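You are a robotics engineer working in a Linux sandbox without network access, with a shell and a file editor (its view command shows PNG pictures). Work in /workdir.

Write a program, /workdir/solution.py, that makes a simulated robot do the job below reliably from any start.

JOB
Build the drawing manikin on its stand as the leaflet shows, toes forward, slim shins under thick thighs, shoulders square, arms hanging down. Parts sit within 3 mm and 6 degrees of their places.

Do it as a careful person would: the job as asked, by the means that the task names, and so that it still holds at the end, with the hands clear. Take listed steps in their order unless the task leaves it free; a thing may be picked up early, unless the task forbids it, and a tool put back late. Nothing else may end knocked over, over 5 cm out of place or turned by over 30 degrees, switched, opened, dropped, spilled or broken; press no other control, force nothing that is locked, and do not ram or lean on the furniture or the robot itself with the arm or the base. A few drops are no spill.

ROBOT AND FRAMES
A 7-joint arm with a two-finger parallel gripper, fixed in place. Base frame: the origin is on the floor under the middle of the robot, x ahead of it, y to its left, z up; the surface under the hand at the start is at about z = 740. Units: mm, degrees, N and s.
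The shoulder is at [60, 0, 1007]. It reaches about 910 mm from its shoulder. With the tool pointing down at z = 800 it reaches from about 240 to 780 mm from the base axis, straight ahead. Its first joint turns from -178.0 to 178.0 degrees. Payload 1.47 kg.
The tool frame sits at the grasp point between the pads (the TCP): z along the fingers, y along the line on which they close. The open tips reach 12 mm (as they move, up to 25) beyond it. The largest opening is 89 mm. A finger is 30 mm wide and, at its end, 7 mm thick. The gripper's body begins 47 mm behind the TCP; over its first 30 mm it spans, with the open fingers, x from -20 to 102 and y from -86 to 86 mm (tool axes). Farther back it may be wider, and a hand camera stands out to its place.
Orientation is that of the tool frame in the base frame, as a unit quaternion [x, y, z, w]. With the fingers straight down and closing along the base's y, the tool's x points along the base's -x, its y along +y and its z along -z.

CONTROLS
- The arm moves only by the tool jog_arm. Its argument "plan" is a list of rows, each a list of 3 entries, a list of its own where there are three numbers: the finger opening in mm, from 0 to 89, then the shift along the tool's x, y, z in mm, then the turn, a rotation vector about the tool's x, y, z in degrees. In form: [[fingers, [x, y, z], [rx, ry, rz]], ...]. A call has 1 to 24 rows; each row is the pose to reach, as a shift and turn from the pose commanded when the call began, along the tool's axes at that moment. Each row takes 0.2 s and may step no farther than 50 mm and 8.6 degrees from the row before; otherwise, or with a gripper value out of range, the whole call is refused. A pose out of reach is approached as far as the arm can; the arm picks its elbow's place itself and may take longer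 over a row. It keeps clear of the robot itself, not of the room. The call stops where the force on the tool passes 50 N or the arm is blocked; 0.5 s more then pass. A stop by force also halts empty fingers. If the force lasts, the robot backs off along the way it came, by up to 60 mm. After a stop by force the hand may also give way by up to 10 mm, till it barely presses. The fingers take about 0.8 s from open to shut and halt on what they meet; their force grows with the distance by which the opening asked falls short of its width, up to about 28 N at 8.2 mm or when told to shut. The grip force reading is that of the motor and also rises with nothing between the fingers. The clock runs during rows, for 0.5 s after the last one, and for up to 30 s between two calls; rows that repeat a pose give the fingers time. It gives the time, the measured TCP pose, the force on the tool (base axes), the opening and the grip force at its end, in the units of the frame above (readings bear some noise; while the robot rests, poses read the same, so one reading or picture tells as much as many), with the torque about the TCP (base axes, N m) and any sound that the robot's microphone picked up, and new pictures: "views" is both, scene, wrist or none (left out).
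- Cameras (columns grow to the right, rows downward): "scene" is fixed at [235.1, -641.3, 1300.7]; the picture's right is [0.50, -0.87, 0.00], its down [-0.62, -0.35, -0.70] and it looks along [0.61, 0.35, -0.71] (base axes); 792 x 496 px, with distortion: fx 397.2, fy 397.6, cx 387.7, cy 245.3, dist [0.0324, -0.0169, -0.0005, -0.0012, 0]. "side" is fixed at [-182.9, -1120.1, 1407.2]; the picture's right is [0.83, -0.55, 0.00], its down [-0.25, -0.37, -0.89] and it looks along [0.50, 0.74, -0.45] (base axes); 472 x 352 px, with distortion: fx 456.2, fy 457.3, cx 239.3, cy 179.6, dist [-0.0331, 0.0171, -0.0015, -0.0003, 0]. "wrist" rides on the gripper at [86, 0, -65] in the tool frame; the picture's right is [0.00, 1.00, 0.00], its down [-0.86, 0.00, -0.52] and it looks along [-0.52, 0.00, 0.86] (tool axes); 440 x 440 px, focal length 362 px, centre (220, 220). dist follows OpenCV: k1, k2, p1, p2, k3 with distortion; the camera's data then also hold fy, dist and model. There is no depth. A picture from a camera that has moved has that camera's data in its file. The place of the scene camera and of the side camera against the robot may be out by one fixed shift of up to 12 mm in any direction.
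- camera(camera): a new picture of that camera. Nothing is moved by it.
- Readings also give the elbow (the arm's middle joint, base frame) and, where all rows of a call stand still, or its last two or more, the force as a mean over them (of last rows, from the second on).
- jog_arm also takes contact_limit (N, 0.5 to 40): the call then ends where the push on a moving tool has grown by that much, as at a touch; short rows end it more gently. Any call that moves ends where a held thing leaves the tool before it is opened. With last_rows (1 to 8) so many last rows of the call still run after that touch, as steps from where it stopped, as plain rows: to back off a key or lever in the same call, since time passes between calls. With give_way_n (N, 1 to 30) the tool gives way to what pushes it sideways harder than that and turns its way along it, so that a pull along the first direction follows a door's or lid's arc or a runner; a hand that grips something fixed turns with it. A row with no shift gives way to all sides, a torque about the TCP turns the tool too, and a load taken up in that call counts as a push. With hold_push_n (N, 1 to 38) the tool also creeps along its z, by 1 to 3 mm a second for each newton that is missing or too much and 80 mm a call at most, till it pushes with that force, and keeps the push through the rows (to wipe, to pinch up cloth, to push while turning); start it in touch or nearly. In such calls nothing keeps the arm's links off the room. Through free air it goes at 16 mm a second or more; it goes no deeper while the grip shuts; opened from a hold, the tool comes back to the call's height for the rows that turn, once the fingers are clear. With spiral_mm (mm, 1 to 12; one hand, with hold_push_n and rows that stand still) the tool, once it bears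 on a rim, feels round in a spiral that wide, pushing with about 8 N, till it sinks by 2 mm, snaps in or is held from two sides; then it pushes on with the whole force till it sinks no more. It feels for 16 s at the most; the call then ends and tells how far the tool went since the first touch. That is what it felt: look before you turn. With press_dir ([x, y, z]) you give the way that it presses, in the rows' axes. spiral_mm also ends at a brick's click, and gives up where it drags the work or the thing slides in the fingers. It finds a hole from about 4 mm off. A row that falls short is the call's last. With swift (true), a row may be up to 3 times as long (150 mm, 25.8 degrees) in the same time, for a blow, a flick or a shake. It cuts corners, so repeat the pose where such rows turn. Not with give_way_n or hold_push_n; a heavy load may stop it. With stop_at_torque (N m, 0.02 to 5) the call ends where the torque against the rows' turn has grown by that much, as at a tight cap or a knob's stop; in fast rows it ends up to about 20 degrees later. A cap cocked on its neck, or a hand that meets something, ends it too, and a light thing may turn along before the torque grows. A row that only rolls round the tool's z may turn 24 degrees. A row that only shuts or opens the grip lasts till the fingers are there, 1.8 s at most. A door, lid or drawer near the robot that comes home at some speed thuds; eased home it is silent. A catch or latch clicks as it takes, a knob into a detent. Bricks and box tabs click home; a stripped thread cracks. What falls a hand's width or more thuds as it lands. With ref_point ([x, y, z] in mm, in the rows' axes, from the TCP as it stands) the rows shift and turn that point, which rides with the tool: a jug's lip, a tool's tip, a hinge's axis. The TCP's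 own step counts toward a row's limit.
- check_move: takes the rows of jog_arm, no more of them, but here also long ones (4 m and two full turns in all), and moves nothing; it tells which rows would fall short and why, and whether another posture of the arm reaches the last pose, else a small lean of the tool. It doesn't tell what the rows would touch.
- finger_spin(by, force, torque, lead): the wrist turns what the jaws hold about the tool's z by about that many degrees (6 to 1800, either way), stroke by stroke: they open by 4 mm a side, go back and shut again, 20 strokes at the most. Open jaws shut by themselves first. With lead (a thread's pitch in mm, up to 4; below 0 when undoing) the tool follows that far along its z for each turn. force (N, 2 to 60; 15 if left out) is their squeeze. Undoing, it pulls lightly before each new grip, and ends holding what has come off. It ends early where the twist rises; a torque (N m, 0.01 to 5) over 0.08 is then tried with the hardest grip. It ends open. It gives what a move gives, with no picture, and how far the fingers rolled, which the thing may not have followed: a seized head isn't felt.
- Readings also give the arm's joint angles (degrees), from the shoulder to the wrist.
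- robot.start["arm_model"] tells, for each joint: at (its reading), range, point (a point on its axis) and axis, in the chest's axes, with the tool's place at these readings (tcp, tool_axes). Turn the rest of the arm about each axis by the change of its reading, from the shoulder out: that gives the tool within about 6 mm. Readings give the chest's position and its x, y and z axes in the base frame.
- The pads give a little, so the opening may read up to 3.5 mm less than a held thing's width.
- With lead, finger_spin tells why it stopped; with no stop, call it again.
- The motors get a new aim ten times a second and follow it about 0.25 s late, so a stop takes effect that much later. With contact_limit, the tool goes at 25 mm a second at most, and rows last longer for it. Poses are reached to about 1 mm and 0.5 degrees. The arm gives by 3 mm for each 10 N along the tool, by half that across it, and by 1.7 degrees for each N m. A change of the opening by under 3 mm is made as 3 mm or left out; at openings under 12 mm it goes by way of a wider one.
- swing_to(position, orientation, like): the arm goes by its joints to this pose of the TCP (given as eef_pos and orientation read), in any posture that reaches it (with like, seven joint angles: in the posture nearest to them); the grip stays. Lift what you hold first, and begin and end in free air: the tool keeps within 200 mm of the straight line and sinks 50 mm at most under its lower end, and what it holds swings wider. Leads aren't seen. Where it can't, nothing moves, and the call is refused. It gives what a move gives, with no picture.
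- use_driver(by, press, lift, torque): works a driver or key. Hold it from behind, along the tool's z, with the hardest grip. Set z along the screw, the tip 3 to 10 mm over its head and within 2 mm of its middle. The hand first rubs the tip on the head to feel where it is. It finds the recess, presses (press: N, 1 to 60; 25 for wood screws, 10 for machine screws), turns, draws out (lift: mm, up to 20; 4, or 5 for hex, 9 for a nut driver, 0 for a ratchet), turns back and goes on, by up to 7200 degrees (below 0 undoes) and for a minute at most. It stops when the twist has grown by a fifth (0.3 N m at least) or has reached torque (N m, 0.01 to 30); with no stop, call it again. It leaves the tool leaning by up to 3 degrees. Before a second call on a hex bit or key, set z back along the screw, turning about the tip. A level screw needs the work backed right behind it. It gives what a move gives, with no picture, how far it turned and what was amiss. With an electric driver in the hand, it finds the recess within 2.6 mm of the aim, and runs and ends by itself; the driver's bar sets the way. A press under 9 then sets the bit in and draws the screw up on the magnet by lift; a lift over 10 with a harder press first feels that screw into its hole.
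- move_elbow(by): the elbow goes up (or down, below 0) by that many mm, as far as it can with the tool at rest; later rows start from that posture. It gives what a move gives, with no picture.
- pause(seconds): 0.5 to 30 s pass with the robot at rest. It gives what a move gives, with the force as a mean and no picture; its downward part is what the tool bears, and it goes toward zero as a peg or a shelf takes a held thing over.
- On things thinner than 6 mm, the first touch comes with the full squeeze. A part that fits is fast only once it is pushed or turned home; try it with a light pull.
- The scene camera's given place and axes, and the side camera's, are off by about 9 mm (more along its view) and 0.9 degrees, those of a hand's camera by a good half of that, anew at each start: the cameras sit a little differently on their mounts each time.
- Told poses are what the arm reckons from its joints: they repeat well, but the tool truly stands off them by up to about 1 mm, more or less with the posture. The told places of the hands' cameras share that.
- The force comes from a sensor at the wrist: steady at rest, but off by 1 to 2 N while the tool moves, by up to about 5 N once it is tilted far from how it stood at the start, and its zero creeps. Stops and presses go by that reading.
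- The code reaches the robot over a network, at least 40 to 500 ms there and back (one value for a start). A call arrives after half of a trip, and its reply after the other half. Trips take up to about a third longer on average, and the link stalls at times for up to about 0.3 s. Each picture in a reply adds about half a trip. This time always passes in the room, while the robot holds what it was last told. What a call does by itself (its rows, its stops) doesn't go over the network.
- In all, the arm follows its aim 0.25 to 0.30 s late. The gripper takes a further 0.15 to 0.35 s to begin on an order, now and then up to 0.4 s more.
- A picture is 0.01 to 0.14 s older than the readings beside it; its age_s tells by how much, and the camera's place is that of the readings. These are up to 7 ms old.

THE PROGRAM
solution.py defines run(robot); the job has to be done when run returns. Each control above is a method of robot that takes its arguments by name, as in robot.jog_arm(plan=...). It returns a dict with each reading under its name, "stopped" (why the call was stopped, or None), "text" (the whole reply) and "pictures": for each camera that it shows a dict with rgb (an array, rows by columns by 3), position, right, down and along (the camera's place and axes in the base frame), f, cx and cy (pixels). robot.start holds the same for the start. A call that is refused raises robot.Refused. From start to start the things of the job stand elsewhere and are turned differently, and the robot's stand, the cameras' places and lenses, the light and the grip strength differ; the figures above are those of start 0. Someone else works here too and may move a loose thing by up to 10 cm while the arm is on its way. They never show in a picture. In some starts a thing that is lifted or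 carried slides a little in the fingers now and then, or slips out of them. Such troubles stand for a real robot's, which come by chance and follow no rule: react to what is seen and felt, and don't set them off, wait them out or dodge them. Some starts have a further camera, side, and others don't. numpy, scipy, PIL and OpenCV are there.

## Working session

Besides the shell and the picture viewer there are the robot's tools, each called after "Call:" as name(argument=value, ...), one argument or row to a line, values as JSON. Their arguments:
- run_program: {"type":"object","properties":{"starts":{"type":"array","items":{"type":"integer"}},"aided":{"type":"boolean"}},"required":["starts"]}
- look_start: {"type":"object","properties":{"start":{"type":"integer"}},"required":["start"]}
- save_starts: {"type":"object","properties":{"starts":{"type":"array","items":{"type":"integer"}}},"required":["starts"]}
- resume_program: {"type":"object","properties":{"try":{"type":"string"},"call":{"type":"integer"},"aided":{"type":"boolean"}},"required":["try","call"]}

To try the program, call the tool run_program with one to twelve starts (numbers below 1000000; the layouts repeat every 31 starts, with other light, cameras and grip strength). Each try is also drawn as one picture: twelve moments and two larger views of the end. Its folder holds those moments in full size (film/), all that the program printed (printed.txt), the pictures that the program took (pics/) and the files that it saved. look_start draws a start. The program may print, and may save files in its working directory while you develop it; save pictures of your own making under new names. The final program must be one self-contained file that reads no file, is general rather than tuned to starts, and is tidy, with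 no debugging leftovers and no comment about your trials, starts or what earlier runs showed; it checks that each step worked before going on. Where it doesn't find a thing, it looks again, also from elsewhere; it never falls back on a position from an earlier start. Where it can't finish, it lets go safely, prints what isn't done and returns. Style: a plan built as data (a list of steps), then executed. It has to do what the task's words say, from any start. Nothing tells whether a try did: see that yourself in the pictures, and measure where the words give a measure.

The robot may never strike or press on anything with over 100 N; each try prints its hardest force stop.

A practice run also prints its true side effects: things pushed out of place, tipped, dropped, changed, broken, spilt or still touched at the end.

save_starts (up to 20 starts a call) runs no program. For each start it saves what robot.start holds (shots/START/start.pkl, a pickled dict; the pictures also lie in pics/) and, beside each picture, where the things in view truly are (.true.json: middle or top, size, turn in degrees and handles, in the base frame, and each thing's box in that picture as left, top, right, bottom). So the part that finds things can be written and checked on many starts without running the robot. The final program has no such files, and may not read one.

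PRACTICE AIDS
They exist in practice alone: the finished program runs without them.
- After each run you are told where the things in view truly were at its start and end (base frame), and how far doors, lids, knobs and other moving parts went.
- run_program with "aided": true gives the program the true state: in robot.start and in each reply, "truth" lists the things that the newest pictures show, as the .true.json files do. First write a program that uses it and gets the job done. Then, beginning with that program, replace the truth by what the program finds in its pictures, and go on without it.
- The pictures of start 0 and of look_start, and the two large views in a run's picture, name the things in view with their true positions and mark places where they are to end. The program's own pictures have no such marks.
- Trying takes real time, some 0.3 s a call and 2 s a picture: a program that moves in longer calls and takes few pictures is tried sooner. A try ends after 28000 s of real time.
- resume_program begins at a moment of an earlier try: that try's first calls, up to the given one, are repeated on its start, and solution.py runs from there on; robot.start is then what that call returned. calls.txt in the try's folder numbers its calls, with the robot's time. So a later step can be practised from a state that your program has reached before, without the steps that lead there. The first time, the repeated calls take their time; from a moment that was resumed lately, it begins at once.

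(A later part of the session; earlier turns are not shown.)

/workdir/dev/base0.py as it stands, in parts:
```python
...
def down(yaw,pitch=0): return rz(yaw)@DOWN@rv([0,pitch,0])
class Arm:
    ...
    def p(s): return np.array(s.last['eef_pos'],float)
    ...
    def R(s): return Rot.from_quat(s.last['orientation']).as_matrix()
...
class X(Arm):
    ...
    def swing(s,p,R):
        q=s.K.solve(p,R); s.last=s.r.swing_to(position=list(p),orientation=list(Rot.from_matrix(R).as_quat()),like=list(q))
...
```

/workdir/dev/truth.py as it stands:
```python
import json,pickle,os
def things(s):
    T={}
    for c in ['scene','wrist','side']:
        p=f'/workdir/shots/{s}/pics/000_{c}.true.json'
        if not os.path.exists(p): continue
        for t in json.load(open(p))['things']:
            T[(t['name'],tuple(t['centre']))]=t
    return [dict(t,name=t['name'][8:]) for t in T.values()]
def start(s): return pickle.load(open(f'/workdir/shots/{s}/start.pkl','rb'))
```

View /tmp/a.png

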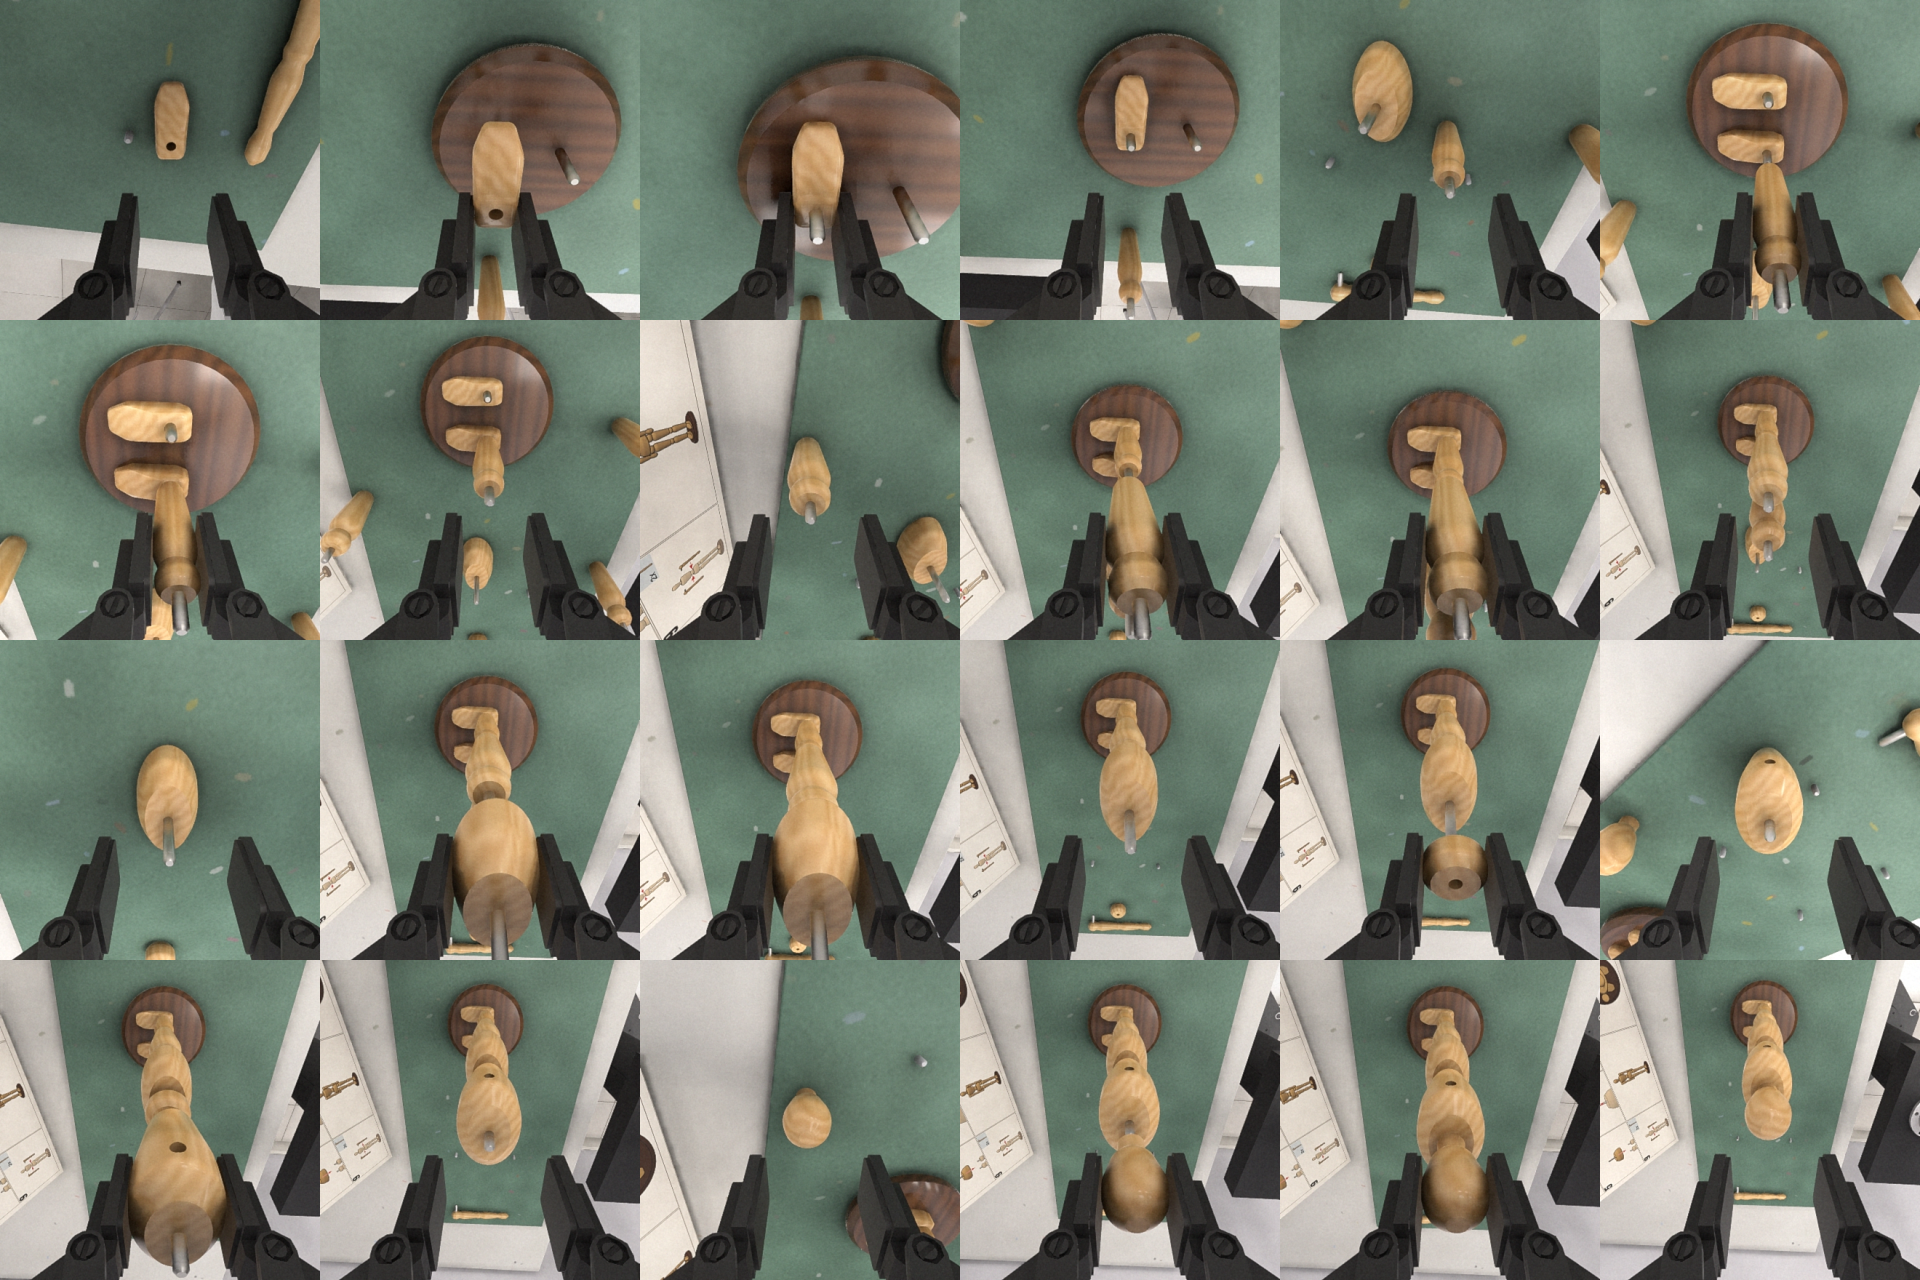

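```bash
cd /workdir; cp dev/base0.py solution.py; cat >> solution.py <<'E'
def run(robot):
    a=X(robot); rng=np.random.default_rng(0)
    P=np.array([600.,100,950]); R=down(170); a.swing(P,R); print('swing',a.p-P)
    cmd=P.copy()
    def path(pts,**k):
        nonlocal cmd
        a.last=a.r.jog_arm(plan=[[89,list(R.T@(q-cmd)),[0,0,0]] for q in pts],**k); cmd=np.array(pts[-1]); return a.p-cmd
    Z=np.array([0,0,1.])
    for mode in ('one','slow','hold','down','slowdown','wiggle','limit'):
        E=[]
        for i in range(10):
            g=P+np.r_[rng.uniform(-3,3,2),0]; s=g+np.r_[rng.uniform(-30,30,2),20]
            if mode in('down','slowdown','limit'): s=g+Z*8
            e0=path([s])
            if mode=='one': e=path([g])
            if mode=='slow': e=path([g+(s-g)*f for f in (.6,.3,.15,.07,.03,.01,0)])
            if mode=='hold': e=path([g]*10)
            if mode=='down': e=path([g+Z*4,g])
            if mode=='slowdown': e=path([g+Z*z for z in np.linspace(7,0,10)])
            if mode=='limit': e=path([g],contact_limit=4)
            if mode=='wiggle': e=path([g+np.array([1,1,0])*f for f in (3,-2.5,2,-1.5,1,-.6,.3,0)])
            E.append(np.r_[e0,e])
        E=np.array(E); print(mode,'mean',E.mean(0),'std',E.std(0),'y0',E[:,1],'y',E[:,4])
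    print('still',[path([cmd]) for i in range(8)])
    print('creep',[path([cmd+[0,.3,0]])[1].round(1) for i in range(14)])
E
```

```text
(no output)
```

Call:
run_program(
  starts=[0,4],
  aided=true,
)

```text
start 0: the program ran to its end; ended at 240 s after 163 calls; force stops 0; side effects: none; picture: runs/019_start0/film.png
truly, at the start (base frame, mm): manikin stand middle [458.0, -176.0, 774.0], turned 94.0 degrees; manikin foot middle [310.0, 126.0, 757.0], turned -130.0 degrees; manikin shin middle [404.0, 42.0, 791.0], turned 139.0 degrees; manikin thigh middle [295.0, 29.0, 795.0], turned -84.0 degrees; manikin foot middle [404.0, -459.0, 757.0], turned 100.0 degrees; manikin shin middle [330.0, -166.0, 791.0], turned 21.0 degrees; manikin thigh middle [584.0, -65.0, 795.0], turned -3.0 degrees; manikin hips middle [454.0, 19.0, 783.0], turned -85.0 degrees; manikin waist ball middle [442.0, 213.0, 759.0], turned 168.0 degrees; manikin chest middle [540.0, -409.0, 787.0], turned 141.0 degrees; manikin head middle [578.0, -288.0, 775.0], turned -145.0 degrees; manikin arm middle [434.0, 264.0, 757.0], turned 91.0 degrees; manikin arm middle [452.0, -509.0, 757.0], turned -89.0 degrees; manikin work board middle [441.0, -123.0, 750.0], turned -89.0 degrees; manikin leaflet middle [764.0, -80.0, 873.0], turned -80.0 degrees
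truly, at the end (base frame, mm): manikin stand middle [458.0, -176.0, 774.0], turned 94.0 degrees; manikin foot middle [310.0, 126.0, 757.0], turned -130.0 degrees; manikin shin middle [404.0, 42.0, 791.0], turned 139.0 degrees; manikin thigh middle [295.0, 29.0, 795.0], turned -84.0 degrees; manikin foot middle [404.0, -459.0, 757.0], turned 100.0 degrees; manikin shin middle [330.0, -166.0, 791.0], turned 21.0 degrees; manikin thigh middle [584.0, -65.0, 795.0], turned -3.0 degrees; manikin hips middle [454.0, 19.0, 783.0], turned -85.0 degrees; manikin waist ball middle [442.0, 213.0, 759.0], turned 168.0 degrees; manikin chest middle [540.0, -409.0, 787.0], turned 141.0 degrees; manikin head middle [578.0, -288.0, 775.0], turned -145.0 degrees; manikin arm middle [434.0, 264.0, 757.0], turned 91.0 degrees; manikin arm middle [452.0, -509.0, 757.0], turned -89.0 degrees; manikin leaflet middle [764.0, -80.0, 873.0], turned -80.0 degrees; manikin work board middle [441.0, -123.0, 750.0], turned -89.0 degrees
swing [0.2 0.4 0.4]
one mean [ 0.17  0.09 -0.28  0.1   0.01  0.28] std [0.41 0.68 0.26 0.29 0.44 0.44] y0 [ 0.39 -0.45  1.23  1.16 -0.01 -0.18 -1.05 -0.54  0.06  0.3 ] y [-1.02  0.22 -0.21  0.5   0.45  0.45  0.2  -0.1  -0.33 -0.04]
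slow mean [-0.07 -0.29 -0.29  0.2   0.    0.15] std [0.26 0.39 0.3  0.36 0.23 0.29] y0 [ 0.09 -0.73 -0.46  0.33 -0.6  -0.01 -0.16 -0.96  0.06 -0.47] y [-0.23 -0.04 -0.3   0.25 -0.28 -0.09  0.17  0.17 -0.03  0.43]
hold mean [-0.19 -0.05 -0.19  0.1   0.13  0.  ] std [0.31 0.44 0.34 0.15 0.33 0.15] y0 [-0.33 -0.43  0.05 -0.61 -0.38 -0.21  0.71  0.51 -0.26  0.5 ] y [ 0.22  0.39 -0.07  0.62  0.56  0.31  0.07 -0.09 -0.4  -0.3 ]
down mean [-0.13 -0.19 -0.12  0.04 -0.19  0.03] std [0.35 0.33 0.36 0.15 0.23 0.2 ] y0 [ 0.42 -0.25  0.17 -0.36 -0.26 -0.56 -0.46  0.12 -0.02 -0.66] y [-0.38 -0.25  0.17 -0.16 -0.16 -0.66 -0.36  0.02  0.08 -0.16]
slowdown mean [-0.06 -0.22 -0.18  0.33 -0.2   0.03] std [0.22 0.35 0.28 0.21 0.25 0.27] y0 [ 0.22 -1.05 -0.26 -0.5   0.05  0.12 -0.2  -0.07 -0.43 -0.04] y [-0.18 -0.65 -0.46 -0.2   0.15 -0.28 -0.1  -0.37 -0.03  0.16]
wiggle mean [-0.05  0.06 -0.27  0.26 -0.01  0.12] std [0.3  0.36 0.39 0.23 0.25 0.23] y0 [ 0.37  0.15 -0.35 -0.36  0.01  0.62  0.48 -0.53  0.14  0.03] y [-0.33 -0.31  0.04 -0.26 -0.13  0.24  0.3  -0.01 -0.04  0.45]
limit mean [-0.12 -0.13 -0.01  0.12 -0.15 -0.32] std [0.22 0.26 0.48 0.18 0.23 0.15] y0 [ 0.12 -0.22 -0.01 -0.69 -0.42 -0.23  0.1  -0.2   0.08  0.16] y [ 0.02  0.18 -0.11 -0.49 -0.12 -0.33 -0.3   0.2  -0.12 -0.44]
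still [array([ 0.34, -0.44, -0.1 ]), array([ 0.34, -0.44, -0.2 ]), array([ 0.34, -0.44, -0.2 ]), array([ 0.34, -0.44, -0.2 ]), array([ 0.34, -0.44, -0.2 ]), array([ 0.34, -0.44, -0.2 ]), array([ 0.34, -0.44, -0.2 ]), array([ 0.34, -0.44, -0.2 ])]
creep [np.float64(0.1), np.float64(-0.2), np.float64(-0.5), np.float64(-0.8), np.float64(0.3), np.float64(-0.1), np.float64(-0.4), np.float64(0.5), np.float64(-0.0), np.float64(-0.3), np.float64(-0.6), np.float64(0.2), np.float64(-0.2), np.float64(-0.0)]

start 4: the program ran to its end; ended at 249 s after 163 calls; force stops 0; side effects: none; picture: runs/019_start4/film.png
truly, at the start (base frame, mm): manikin stand middle [311.0, 424.0, 774.0], turned 163.0 degrees; manikin foot middle [378.0, 201.0, 757.0], turned 22.0 degrees; manikin shin middle [326.0, 245.0, 791.0], turned -77.0 degrees; manikin thigh middle [466.0, 322.0, 795.0], turned 68.0 degrees; manikin foot middle [295.0, 176.0, 757.0], turned -15.0 degrees; manikin shin middle [566.0, 293.0, 791.0], turned 165.0 degrees; manikin thigh middle [451.0, 85.0, 795.0], turned -140.0 degrees; manikin hips middle [65.0, 431.0, 783.0], turned 81.0 degrees; manikin waist ball middle [107.0, 530.0, 759.0], turned -97.0 degrees; manikin chest middle [479.0, 237.0, 787.0], turned 124.0 degrees; manikin head middle [682.0, 1.0, 754.0], turned -89.0 degrees; manikin arm middle [81.0, 614.0, 757.0], turned 135.0 degrees; manikin arm middle [628.0, 67.0, 757.0], turned -45.0 degrees; manikin work board middle [354.0, 339.0, 750.0], turned -45.0 degrees
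truly, at the end (base frame, mm): manikin stand middle [311.0, 424.0, 774.0], turned 163.0 degrees; manikin foot middle [378.0, 201.0, 757.0], turned 22.0 degrees; manikin shin middle [326.0, 245.0, 791.0], turned -77.0 degrees; manikin thigh middle [466.0, 322.0, 795.0], turned 68.0 degrees; manikin foot middle [295.0, 176.0, 757.0], turned -15.0 degrees; manikin shin middle [566.0, 293.0, 791.0], turned 165.0 degrees; manikin thigh middle [451.0, 85.0, 795.0], turned -140.0 degrees; manikin hips middle [65.0, 431.0, 783.0], turned 81.0 degrees; manikin waist ball middle [107.0, 530.0, 759.0], turned -97.0 degrees; manikin chest middle [479.0, 237.0, 787.0], turned 124.0 degrees; manikin head middle [682.0, 1.0, 754.0], turned -89.0 degrees; manikin arm middle [81.0, 614.0, 757.0], turned 135.0 degrees; manikin arm middle [628.0, 67.0, 757.0], turned -45.0 degrees; manikin work board middle [354.0, 339.0, 750.0], turned -45.0 degrees
swing [ 0.4 -0.8  0.2]
one mean [-0.06  0.06 -0.08  0.26 -0.1   0.13] std [0.52 0.59 0.39 0.22 0.36 0.42] y0 [-0.21 -0.85  1.33  0.36 -0.61  0.02  0.65  0.06 -0.14 -0.  ] y [-0.72 -0.28 -0.21 -0.3   0.55  0.35 -0.1   0.1   0.07 -0.44]
slow mean [-0.3  -0.   -0.27 -0.19  0.06  0.1 ] std [0.28 0.55 0.56 0.29 0.33 0.28] y0 [ 0.29 -0.03 -0.96  0.93  0.1  -0.31  0.84 -0.46 -0.24 -0.17] y [ 0.07  0.46  0.2   0.55 -0.28  0.21 -0.43  0.37 -0.33 -0.17]
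hold mean [-0.45  0.21 -0.14 -0.46  0.12  0.09] std [0.28 0.32 0.4  0.3  0.23 0.11] y0 [-0.23  0.37  0.25  0.39 -0.28  0.39 -0.19  0.71  0.44  0.3 ] y [ 0.32 -0.31  0.13  0.02  0.16  0.41  0.27  0.01 -0.2   0.4 ]
down mean [-0.51  0.19 -0.26 -0.13  0.19 -0.11] std [0.22 0.2  0.4  0.26 0.17 0.27] y0 [ 0.22  0.15  0.27  0.14  0.54  0.24  0.34  0.22 -0.32  0.14] y [ 0.12  0.15  0.07  0.04  0.54  0.04  0.34  0.32 -0.02  0.34]
slowdown mean [-0.14  0.11  0.08  0.05  0.23 -0.01] std [0.24 0.33 0.28 0.29 0.36 0.21] y0 [ 0.22 -0.25 -0.06 -0.4   0.55  0.12 -0.2   0.23  0.67  0.26] y [ 0.12 -0.05  1.04 -0.4   0.25 -0.08  0.3   0.43  0.37  0.36]
wiggle mean [-0.09  0.37  0.04  0.13  0.43 -0.17] std [0.29 0.25 0.26 0.29 0.29 0.21] y0 [ 0.27 -0.25  0.35  0.34  0.31  0.62  0.28  0.57  0.44  0.73] y [-0.03  0.89  0.24  0.34  0.77  0.34  0.8   0.09  0.46  0.45]
limit mean [-0.27  0.3  -0.17  0.1   0.26 -0.12] std [0.27 0.41 0.33 0.13 0.31 0.27] y0 [ 1.12 -0.12  0.39 -0.49  0.68  0.47  0.3   0.2   0.18  0.26] y [ 0.72 -0.32  0.49  0.01  0.48  0.17  0.2  -0.    0.18  0.66]
still [array([-0.26,  0.66,  0.1 ]), array([-0.26,  0.66,  0.1 ]), array([-0.26,  0.66,  0.1 ]), array([-0.26,  0.66,  0.1 ]), array([-0.26,  0.66,  0.1 ]), array([-0.26,  0.66,  0.1 ]), array([-0.26,  0.66,  0.1 ]), array([-0.26,  0.66,  0.1 ])]
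creep [np.float64(0.4), np.float64(0.1), np.float64(-0.2), np.float64(0.5), np.float64(0.2), np.float64(-0.1), np.float64(0.4), np.float64(-0.0), np.float64(0.5), np.float64(0.1), np.float64(0.7), np.float64(0.3), np.float64(-0.0), np.float64(0.4)]
```

```bash
cd /workdir; ls -lt --time-style=full-iso runs | head -4;  for d in $(ls runs | tail -2); do ls -l --time-style=full-iso runs/$d runs/$d/pics | grep -E "000_wrist.png|calls|printed"; done
```

```text
total 68
drwxr-xr-x 4 agent agent 4096 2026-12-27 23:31:00.301794825 +0000 019_start4
drwxr-xr-x 4 agent agent 4096 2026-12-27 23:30:54.769795074 +0000 019_start0
drwxr-xr-x 4 agent agent 4096 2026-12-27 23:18:53.353827472 +0000 018_start0
-rw-r--r-- 1 agent agent    3088 1970-01-01 00:00:00.000000000 +0000 calls.txt
-rw-r--r-- 1 agent agent    2019 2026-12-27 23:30:42.034147188 +0000 printed.txt
-rw-r--r-- 1 agent agent 305166 1970-01-01 00:00:00.000000000 +0000 000_wrist.png
-rw-r--r-- 1 agent agent    3090 1970-01-01 00:00:00.000000000 +0000 calls.txt
-rw-r--r-- 1 agent agent    2016 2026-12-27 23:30:46.089795464 +0000 printed.txt
-rw-r--r-- 1 agent agent 219330 1970-01-01 00:00:00.000000000 +0000 000_wrist.png
```

```bash
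cd /workdir
python3 - <<'E'
import sys; sys.path.insert(0,'dev')
from truth import *; import numpy as np
from scipy.spatial.transform import Rotation as R
for s in (0,1,2,5,9,11,20,30,41):
    S=start(s); p=S['pictures']['wrist']; Rt=R.from_quat(S['orientation']).as_matrix()
    print(s,list(S['pictures']),p['rgb'].shape,p['f'],p['cx'],p.get('dist'),(Rt.T@(np.array(p['position'])-S['eef_pos'])).round(1),(Rt.T@p['along']).round(3),S['pictures']['scene']['rgb'].shape)
print(list(S), list(p), list(S['pictures']['scene']))
E
mkdir -p dev/src; cat > dev/src/1_shapes.py <<'E'
"""Builds the drawing manikin on its stand.

Every part is found by fitting its outline to pictures of the wrist camera, on the
board and again in the fingers. PLAN lists the leaflet's steps; run() executes them.
Units are mm, degrees and N; a pose is a 4 x 4 matrix.
"""
from collections import namedtuple
from itertools import product

import cv2
import numpy as np
from numpy.linalg import inv, norm
from scipy.ndimage import gaussian_filter1d
from scipy.sparse.csgraph import dijkstra
from scipy.spatial import ConvexHull
from scipy.spatial.transform import Rotation

# ------------------------------------------------------------------------------- plan

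# Places are given in the figure's frame: x along the stand's pins, toes towards -y,
# z up from the board. "on" names what carries the part, "depth" is the pin's length.
Step = namedtuple("Step", "name action part place on depth", defaults=(None, None, (), 0))

PLAN = [
    Step("overview", "take_stock"),
    Step("stand", "set_stand"),
    Step("left foot", "stack", "foot", (20, 0, 20), ("stand",), 30),
    Step("right foot", "stack", "foot", (-20, 0, 20), ("stand",), 30),
    Step("left shin", "stack", "shin", (20, 0, 36), ("stand",), 14),
    Step("right shin", "stack", "shin", (-20, 0, 36), ("stand",), 14),
    Step("left thigh", "stack", "thigh", (20, 0, 106), ("left shin",), 14),
    Step("right thigh", "stack", "thigh", (-20, 0, 106), ("right shin",), 14),
    Step("hips", "stack", "hips", (0, 0, 184), ("left thigh", "right thigh"), 14),
    Step("waist ball", "stack", "waist ball", (0, 0, 218), ("hips",), 34),
    Step("chest", "stack", "chest", (0, 0, 238), ("hips",), 14),
    Step("head", "stack", "head", (0, 0, 300), ("chest",), 14),
    Step("first arm", "hang", "arm", (40.7, 0, 158.3), ("chest",), 17),
    Step("second arm", "hang", "arm", (40.7, 0, 158.3), ("chest",), 17),
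    Step("last look", "inspect"),
]
TRIES = 6

TABLE_Z = 740.0
BOARD_SIZE = np.array([880.0, 320.0])
BOARD_THICKNESS = 9.0


class Trouble(Exception):
    """A step did not work out; it may be tried again."""


# --------------------------------------------------------------------------- geometry

X, Y, Z = np.eye(3)


def unit(v):
    return v / norm(v, axis=-1, keepdims=True)


def shift(*offset):
    offset = np.asarray(offset[0] if len(offset) == 1 else offset, float)
    pose = np.tile(np.eye(4), offset.shape[:-1] + (1, 1))
    pose[..., :3, 3] = offset
    return pose


def turn(vector):
    vector = np.asarray(vector, float)
    pose = np.tile(np.eye(4), vector.shape[:-1] + (1, 1))
    pose[..., :3, :3] = Rotation.from_rotvec(vector, degrees=True).as_matrix()
    return pose


def motion(change):
    return shift(change[:3]) @ turn(change[3:])


def turn_vector(pose):
    return Rotation.from_matrix(pose[..., :3, :3]).as_rotvec(degrees=True)


def turn_between(a, b):
    """The shortest turn that takes direction a to direction b."""
    axis = np.cross(a, b)
    if norm(axis) < 1e-9:
        return turn(X * (0 if a @ b > 0 else 180))
    return turn(unit(axis) * np.degrees(np.arctan2(norm(axis), a @ b)))


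def angle(a, b):
    return np.degrees(np.arccos(np.clip((unit(a) * unit(b)).sum(-1), -1, 1)))


def heading(v):
    return np.degrees(np.arctan2(v[..., 1], v[..., 0]))


def wrap(degrees, period=360):
    return (degrees + period / 2) % period - period / 2


def origin(pose):
    return pose[..., :3, 3]


def axis(pose, index):
    return pose[..., :3, index]


def carry(pose, points):
    return points @ np.swapaxes(pose[..., :3, :3], -1, -2) + pose[..., None, :3, 3]


def about(frame, change):
    """A change given in the axes of a frame, as a change in the base frame."""
    return frame @ change @ inv(frame)


def level(pose):
    """The pose turned upright about its origin."""
    return about(shift(origin(pose)), turn_between(axis(pose, 2), Z)) @ pose


def thinned(points, spacing):
    return points[np.unique(np.round(points / spacing), axis=0, return_index=True)[1]]


# ------------------------------------------------------------------------------ parts

WOOD, WALNUT, STEEL, HOLE, PIN = range(5)
CIRCLE = np.array([(np.cos(a), np.sin(a), 0) for a in np.arange(32) * np.pi / 16])

# A grip: the point to hold, the closing directions (degrees from the part's x), the
# width there, how far the finger tips should pass the point, and a cost.
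Grip = namedtuple("Grip", "point directions width bite cost aside", defaults=(0, 0))
ALL_ROUND = tuple(range(0, 360, 15))


def lathe(profile, depth=1.0, material=WOOD, place=np.eye(4)):
    """Convex slices of a turned body; the profile lists heights and radii."""
    rings = [carry(place, CIRCLE * (r, r * depth, 0) + z * Z) for z, r in profile]
    return [(np.vstack(pair), material) for pair in zip(rings, rings[1:])]


def pin(root, tip, material=PIN, place=np.eye(4)):
    slices = lathe([(root, 2.9), (tip - 1.8, 2.9), (tip, 1.8)], place=place)
    return [(np.vstack([slices[0][0], slices[1][0][32:]]), material)]


def hole(centre, outward):
    return [(carry(shift(centre) @ turn_between(Z, outward), CIRCLE * 3.1), outward)]


class Shape:
    """A part as convex pieces in its own frame, z up from its foot."""

    def __init__(self, name, pieces, grips, turns=ALL_ROUND, holes=()):
        self.name, self.pieces, self.grips = name, pieces, grips
        self.turns, self.holes, self.round = turns, holes, turns == ALL_ROUND
        self.points = np.vstack([points for points, _ in pieces])
        body = np.vstack([points for points, material in pieces if material in (WOOD, WALNUT)])
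        self.body = body[ConvexHull(body).vertices]
        self.centre = self._centre()
        lines = [(p[:32], p[32:64]) if len(p) >= 64 else np.split(p, 2) for p, _ in pieces]
        between = [a + (b - a) * t for a, b in lines for t in np.linspace(0, 1, 11)]
        self.cloud = thinned(np.vstack([self.points] + between), 5)
        self.rests = self._rests()

    def _centre(self):
        solids = [points for points, material in self.pieces if material in (WOOD, WALNUT)]
        volumes = [ConvexHull(points).volume for points in solids]
        return np.average([(p.min(0) + p.max(0)) / 2 for p in solids], axis=0, weights=volumes)

    def _rests(self):
        """The part's directions that can point up while it rests on a flat top."""
        faces = ConvexHull(self.points).equations
        heights = -(faces[:, :3] @ self.centre + faces[:, 3])
        feet = self.centre + faces[:, :3] * heights[:, None]
        stable = (feet @ faces[:, :3].T + faces[:, 3]).max(1) < 0.01
        rests = [] if self.name == "arm" else [Z]
        for i in np.argsort(heights):
            if stable[i] and heights[i] < 1.9 * heights.min():
                twins = axis(turn(np.outer(self.turns, Z)) @ turn_between(Z, -faces[i, :3]), 2)
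                if all(angle(twins, up).min() > 25 for up in rests):
                    rests.append(-faces[i, :3])
        return rests

    def resting(self, up, yaw, x, y, floor):
        """The pose in which the part rests with its centre over x, y."""
        pose = turn(Z * yaw) @ turn_between(up, Z)
        centre = pose[:3, :3] @ self.centre
        return shift(x - centre[0], y - centre[1], floor - (self.points @ up).min()) @ pose


FOOT = np.array([(6.5, 10.7, 0), (9.1, 4.4, 0), (9.8, -22.2, 0), (5.1, -34.2, 0),
                 (6.5, 11.5, 11.8), (8.8, 7.1, 13.5), (9.7, -10, 11.7), (10.1, -23.1, 8.6),
                 (5.3, -34.5, 3.9), (5.9, 7.4, 16), (6.5, 5.8, 16), (7.2, -7.2, 16),
                 (8.5, -28.9, 6.1)])
SHOULDER = np.array([31.0, 0, 47.3])    # the hole in the chest
ARM_PIN = np.array([-27.0, 0, 127.0])   # the tip of an arm's pin
ELBOW = np.array([0, 0, 73.0])          # where the fingers fit between arm and waist

SHAPES = {shape.name: shape for shape in [
    Shape("stand",
          lathe([(0, 52), (4.5, 57), (12.6, 57), (20, 51.4)], material=WALNUT)
          + pin(20, 50, place=shift(20, 0, 0)) + pin(20, 50, place=shift(-20, 0, 0)),
          [Grip((0, 0, 38), (0, 180), 46, 13)], turns=(0, 180)),
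    Shape("foot", [(np.vstack([FOOT, FOOT * (-1, 1, 1)]), WOOD)],
          [Grip((0, 0, 6), (0, 180), 20, 3, aside=10),
           Grip((0, -10, 7), (0, 180), 21, 4, cost=25),
           Grip((0, -11.5, 3), (90, 270), 46, 4, cost=60)],
          turns=(0,), holes=hole((0, 0, 16), Z)),
    Shape("shin",
          lathe([(0, 5.2), (1, 6.1), (6, 7.8), (46.9, 10.65), (52.6, 9.5), (57.9, 7.7),
                 (63.2, 9.4), (67.4, 8.9), (70, 6.7)]) + pin(70, 84),
          [Grip((0, 0, 47), ALL_ROUND, 22, 12)]),
    Shape("thigh",
          lathe([(0, 7), (1.3, 8.25), (4.5, 9.7), (51.5, 13.9), (56.6, 12.55), (62, 9.55),
                 (69.2, 12.1), (74.4, 11.3), (78, 8.5)]) + pin(78, 92),
          [Grip((0, 0, 51.5), ALL_ROUND, 28.5, 12)]),
    Shape("hips",
          lathe([(0, 27), (2.6, 30.6), (6, 34.1), (21.2, 31.7), (34.6, 22.7)], 0.58) + pin(34, 68),
          [Grip((0, 0, 9), (90, 270), 39.5, 6), Grip((0, 0, 8), (0, 180), 68, 5, cost=40)],
          turns=(0, 180)),
    Shape("waist ball", lathe([(0, 10.5), (5.4, 15.05), (14.6, 15.05), (20, 10.5)]),
          [Grip((0, 0, 10), ALL_ROUND, 30.5, 7)], holes=hole((0, 0, 20), Z) + hole((0, 0, 0), -Z)),
    Shape("chest",
          lathe([(0, 18.5), (2.6, 21.1), (11.1, 24.8), (35.3, 30.7), (40, 31.1), (53.7, 30.7),
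                 (62, 19.2)], 0.65) + pin(62, 76),
          [Grip((0, 0, 44), (90, 270), 40, 16), Grip((0, 0, 44), (0, 180), 62, 12, cost=40)],
          turns=(0, 180), holes=hole(SHOULDER, X) + hole(SHOULDER * (-1, 1, 1), -X)),
    Shape("head",
          lathe([(0, 7.75), (9.2, 7.2), (15.5, 11.5), (29, 15.1), (35, 15.7), (44.7, 13.2),
                 (48.7, 9.15), (53, 3)]),
          [Grip((0, 0, 34), ALL_ROUND, 32, 11)]),
    Shape("arm",
          lathe([(0, 2), (6, 6.5), (15.1, 7.1), (21.9, 5.6), (24.3, 5.1), (55.4, 8.2), (61.2, 7.4),
                 (64.4, 6.5), (68, 7.8), (78.8, 6.7), (102.4, 9), (106.7, 9.2), (115.7, 7.4),
                 (122.8, 10), (126.2, 9.9), (130.4, 8.55), (136.5, 1.5)])
          + pin(9, -ARM_PIN[0], STEEL, shift(0, 0, ARM_PIN[2]) @ turn(-90 * Y)),
          [Grip(ELBOW, (-15, 15, 165, 195), 16.5, 5)], turns=(0,)),
]}


class Thing:
    """A part and its pose; home is its pose in the figure's frame once it is mounted."""

    def __init__(self, shape, pose):
        self.shape, self.pose, self.home, self.match = shape, pose, None, 0.0

    def point(self, local):
        return carry(self.pose, np.asarray(local, float))[0]

    def centre(self):
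        return self.point(self.shape.centre)

    def up(self):
        """The direction in the part's own frame that points up."""
        return self.pose[2, :3]

E
python3 - <<'E'
exec(open('/workdir/dev/src/1_shapes.py').read())
np.set_printoptions(precision=2,suppress=True)
for n,s in SHAPES.items(): print(n,len(s.cloud),len(s.body),s.centre,[r.round(2).tolist() for r in s.rests])
E
```

```text
0 ['scene', 'wrist', 'side'] (440, 440, 3) 362.3 220.0 None [ 88.   -0.3 -64.2] [-0.515 -0.001  0.857] (496, 792, 3)
1 ['scene', 'wrist', 'side'] (440, 440, 3) 362.3 220.0 None [ 84.9   0.7 -64.6] [-0.517 -0.     0.856] (496, 792, 3)
2 ['scene', 'wrist', 'side'] (440, 440, 3) 362.3 220.0 None [ 85.1   1.1 -64.5] [-0.516  0.     0.856] (496, 792, 3)
5 ['scene', 'wrist', 'side'] (440, 440, 3) 362.3 220.0 None [ 87.5   0.6 -64.1] [-0.517  0.     0.856] (496, 792, 3)
9 ['scene', 'wrist', 'side'] (440, 440, 3) 362.3 220.0 None [ 87.1  -0.7 -64.5] [-0.517 -0.001  0.856] (496, 792, 3)
11 ['scene', 'wrist', 'side'] (440, 440, 3) 362.3 220.0 None [ 86.2   1.5 -64.5] [-0.518  0.     0.856] (496, 792, 3)
20 ['scene', 'wrist', 'side'] (440, 440, 3) 362.3 220.0 None [ 85.4   1.2 -64.4] [-0.517  0.002  0.856] (496, 792, 3)
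30 ['scene', 'wrist', 'side'] (440, 440, 3) 362.3 220.0 None [ 85.   -0.3 -64.4] [-0.518 -0.001  0.855] (496, 792, 3)
41 ['scene', 'wrist', 'side'] (440, 440, 3) 362.3 220.0 None [ 86.9  -1.1 -64.2] [-0.516 -0.001  0.856] (496, 792, 3)
['stopped', 'text', 'time', 'eef_pos', 'orientation', 'ft_force', 'ft_torque', 'gripper_width', 'finger_force', 'joint angles', 'elbow', 'chest position', 'chest axes', 'pictures', 'arm_model'] ['position', 'right', 'down', 'along', 'f', 'cx', 'cy', 'age_s', 'rgb'] ['position', 'right', 'down', 'along', 'f', 'cx', 'cy', 'fy', 'dist', 'model', 'age_s', 'rgb']
stand 278 128 [0.   0.   9.92] [[0.0, 0.0, 1.0]]
foot 45 26 [  0.  -11.5   8. ] [[0.0, 0.0, 1.0], [0.0, 0.41, -0.91], [-1.0, -0.03, 0.01], [1.0, -0.03, 0.01], [-0.83, 0.1, -0.55], [0.83, 0.1, -0.55]]
shin 240 224 [ 0.    0.   35.66] [[0.0, 0.0, 1.0], [-0.29, 0.95, 0.07]]
thigh 335 224 [ 0.   0.  39.1] [[0.0, 0.0, 1.0], [-0.95, 0.29, 0.09]]
hips 326 160 [ 0.    0.   16.19] [[0.0, 0.0, 1.0], [-0.06, -0.99, -0.09], [-0.05, 0.86, 0.51]]
waist ball 128 128 [ 0.  0. 10.] [[0.0, 0.0, 1.0], [-0.0, 0.0, -1.0], [-0.68, -0.36, 0.64], [0.08, 0.76, -0.64], [-0.1, 1.0, 0.0]]
chest 470 224 [ 0.    0.   32.99] [[0.0, 0.0, 1.0], [-0.06, 0.99, 0.16]]
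head 229 192 [ 0.    0.   29.12] [[0.0, 0.0, 1.0], [-0.1, 0.96, 0.24], [0.0, -0.0, -1.0]]
arm 336 256 [ 0.    0.   76.59] [[-0.88, -0.47, 0.03], [0.1, 0.99, 0.03], [-0.47, 0.88, 0.03], [-0.47, -0.88, 0.03], [-0.99, 0.1, 0.03], [0.1, -0.99, 0.03]]
```

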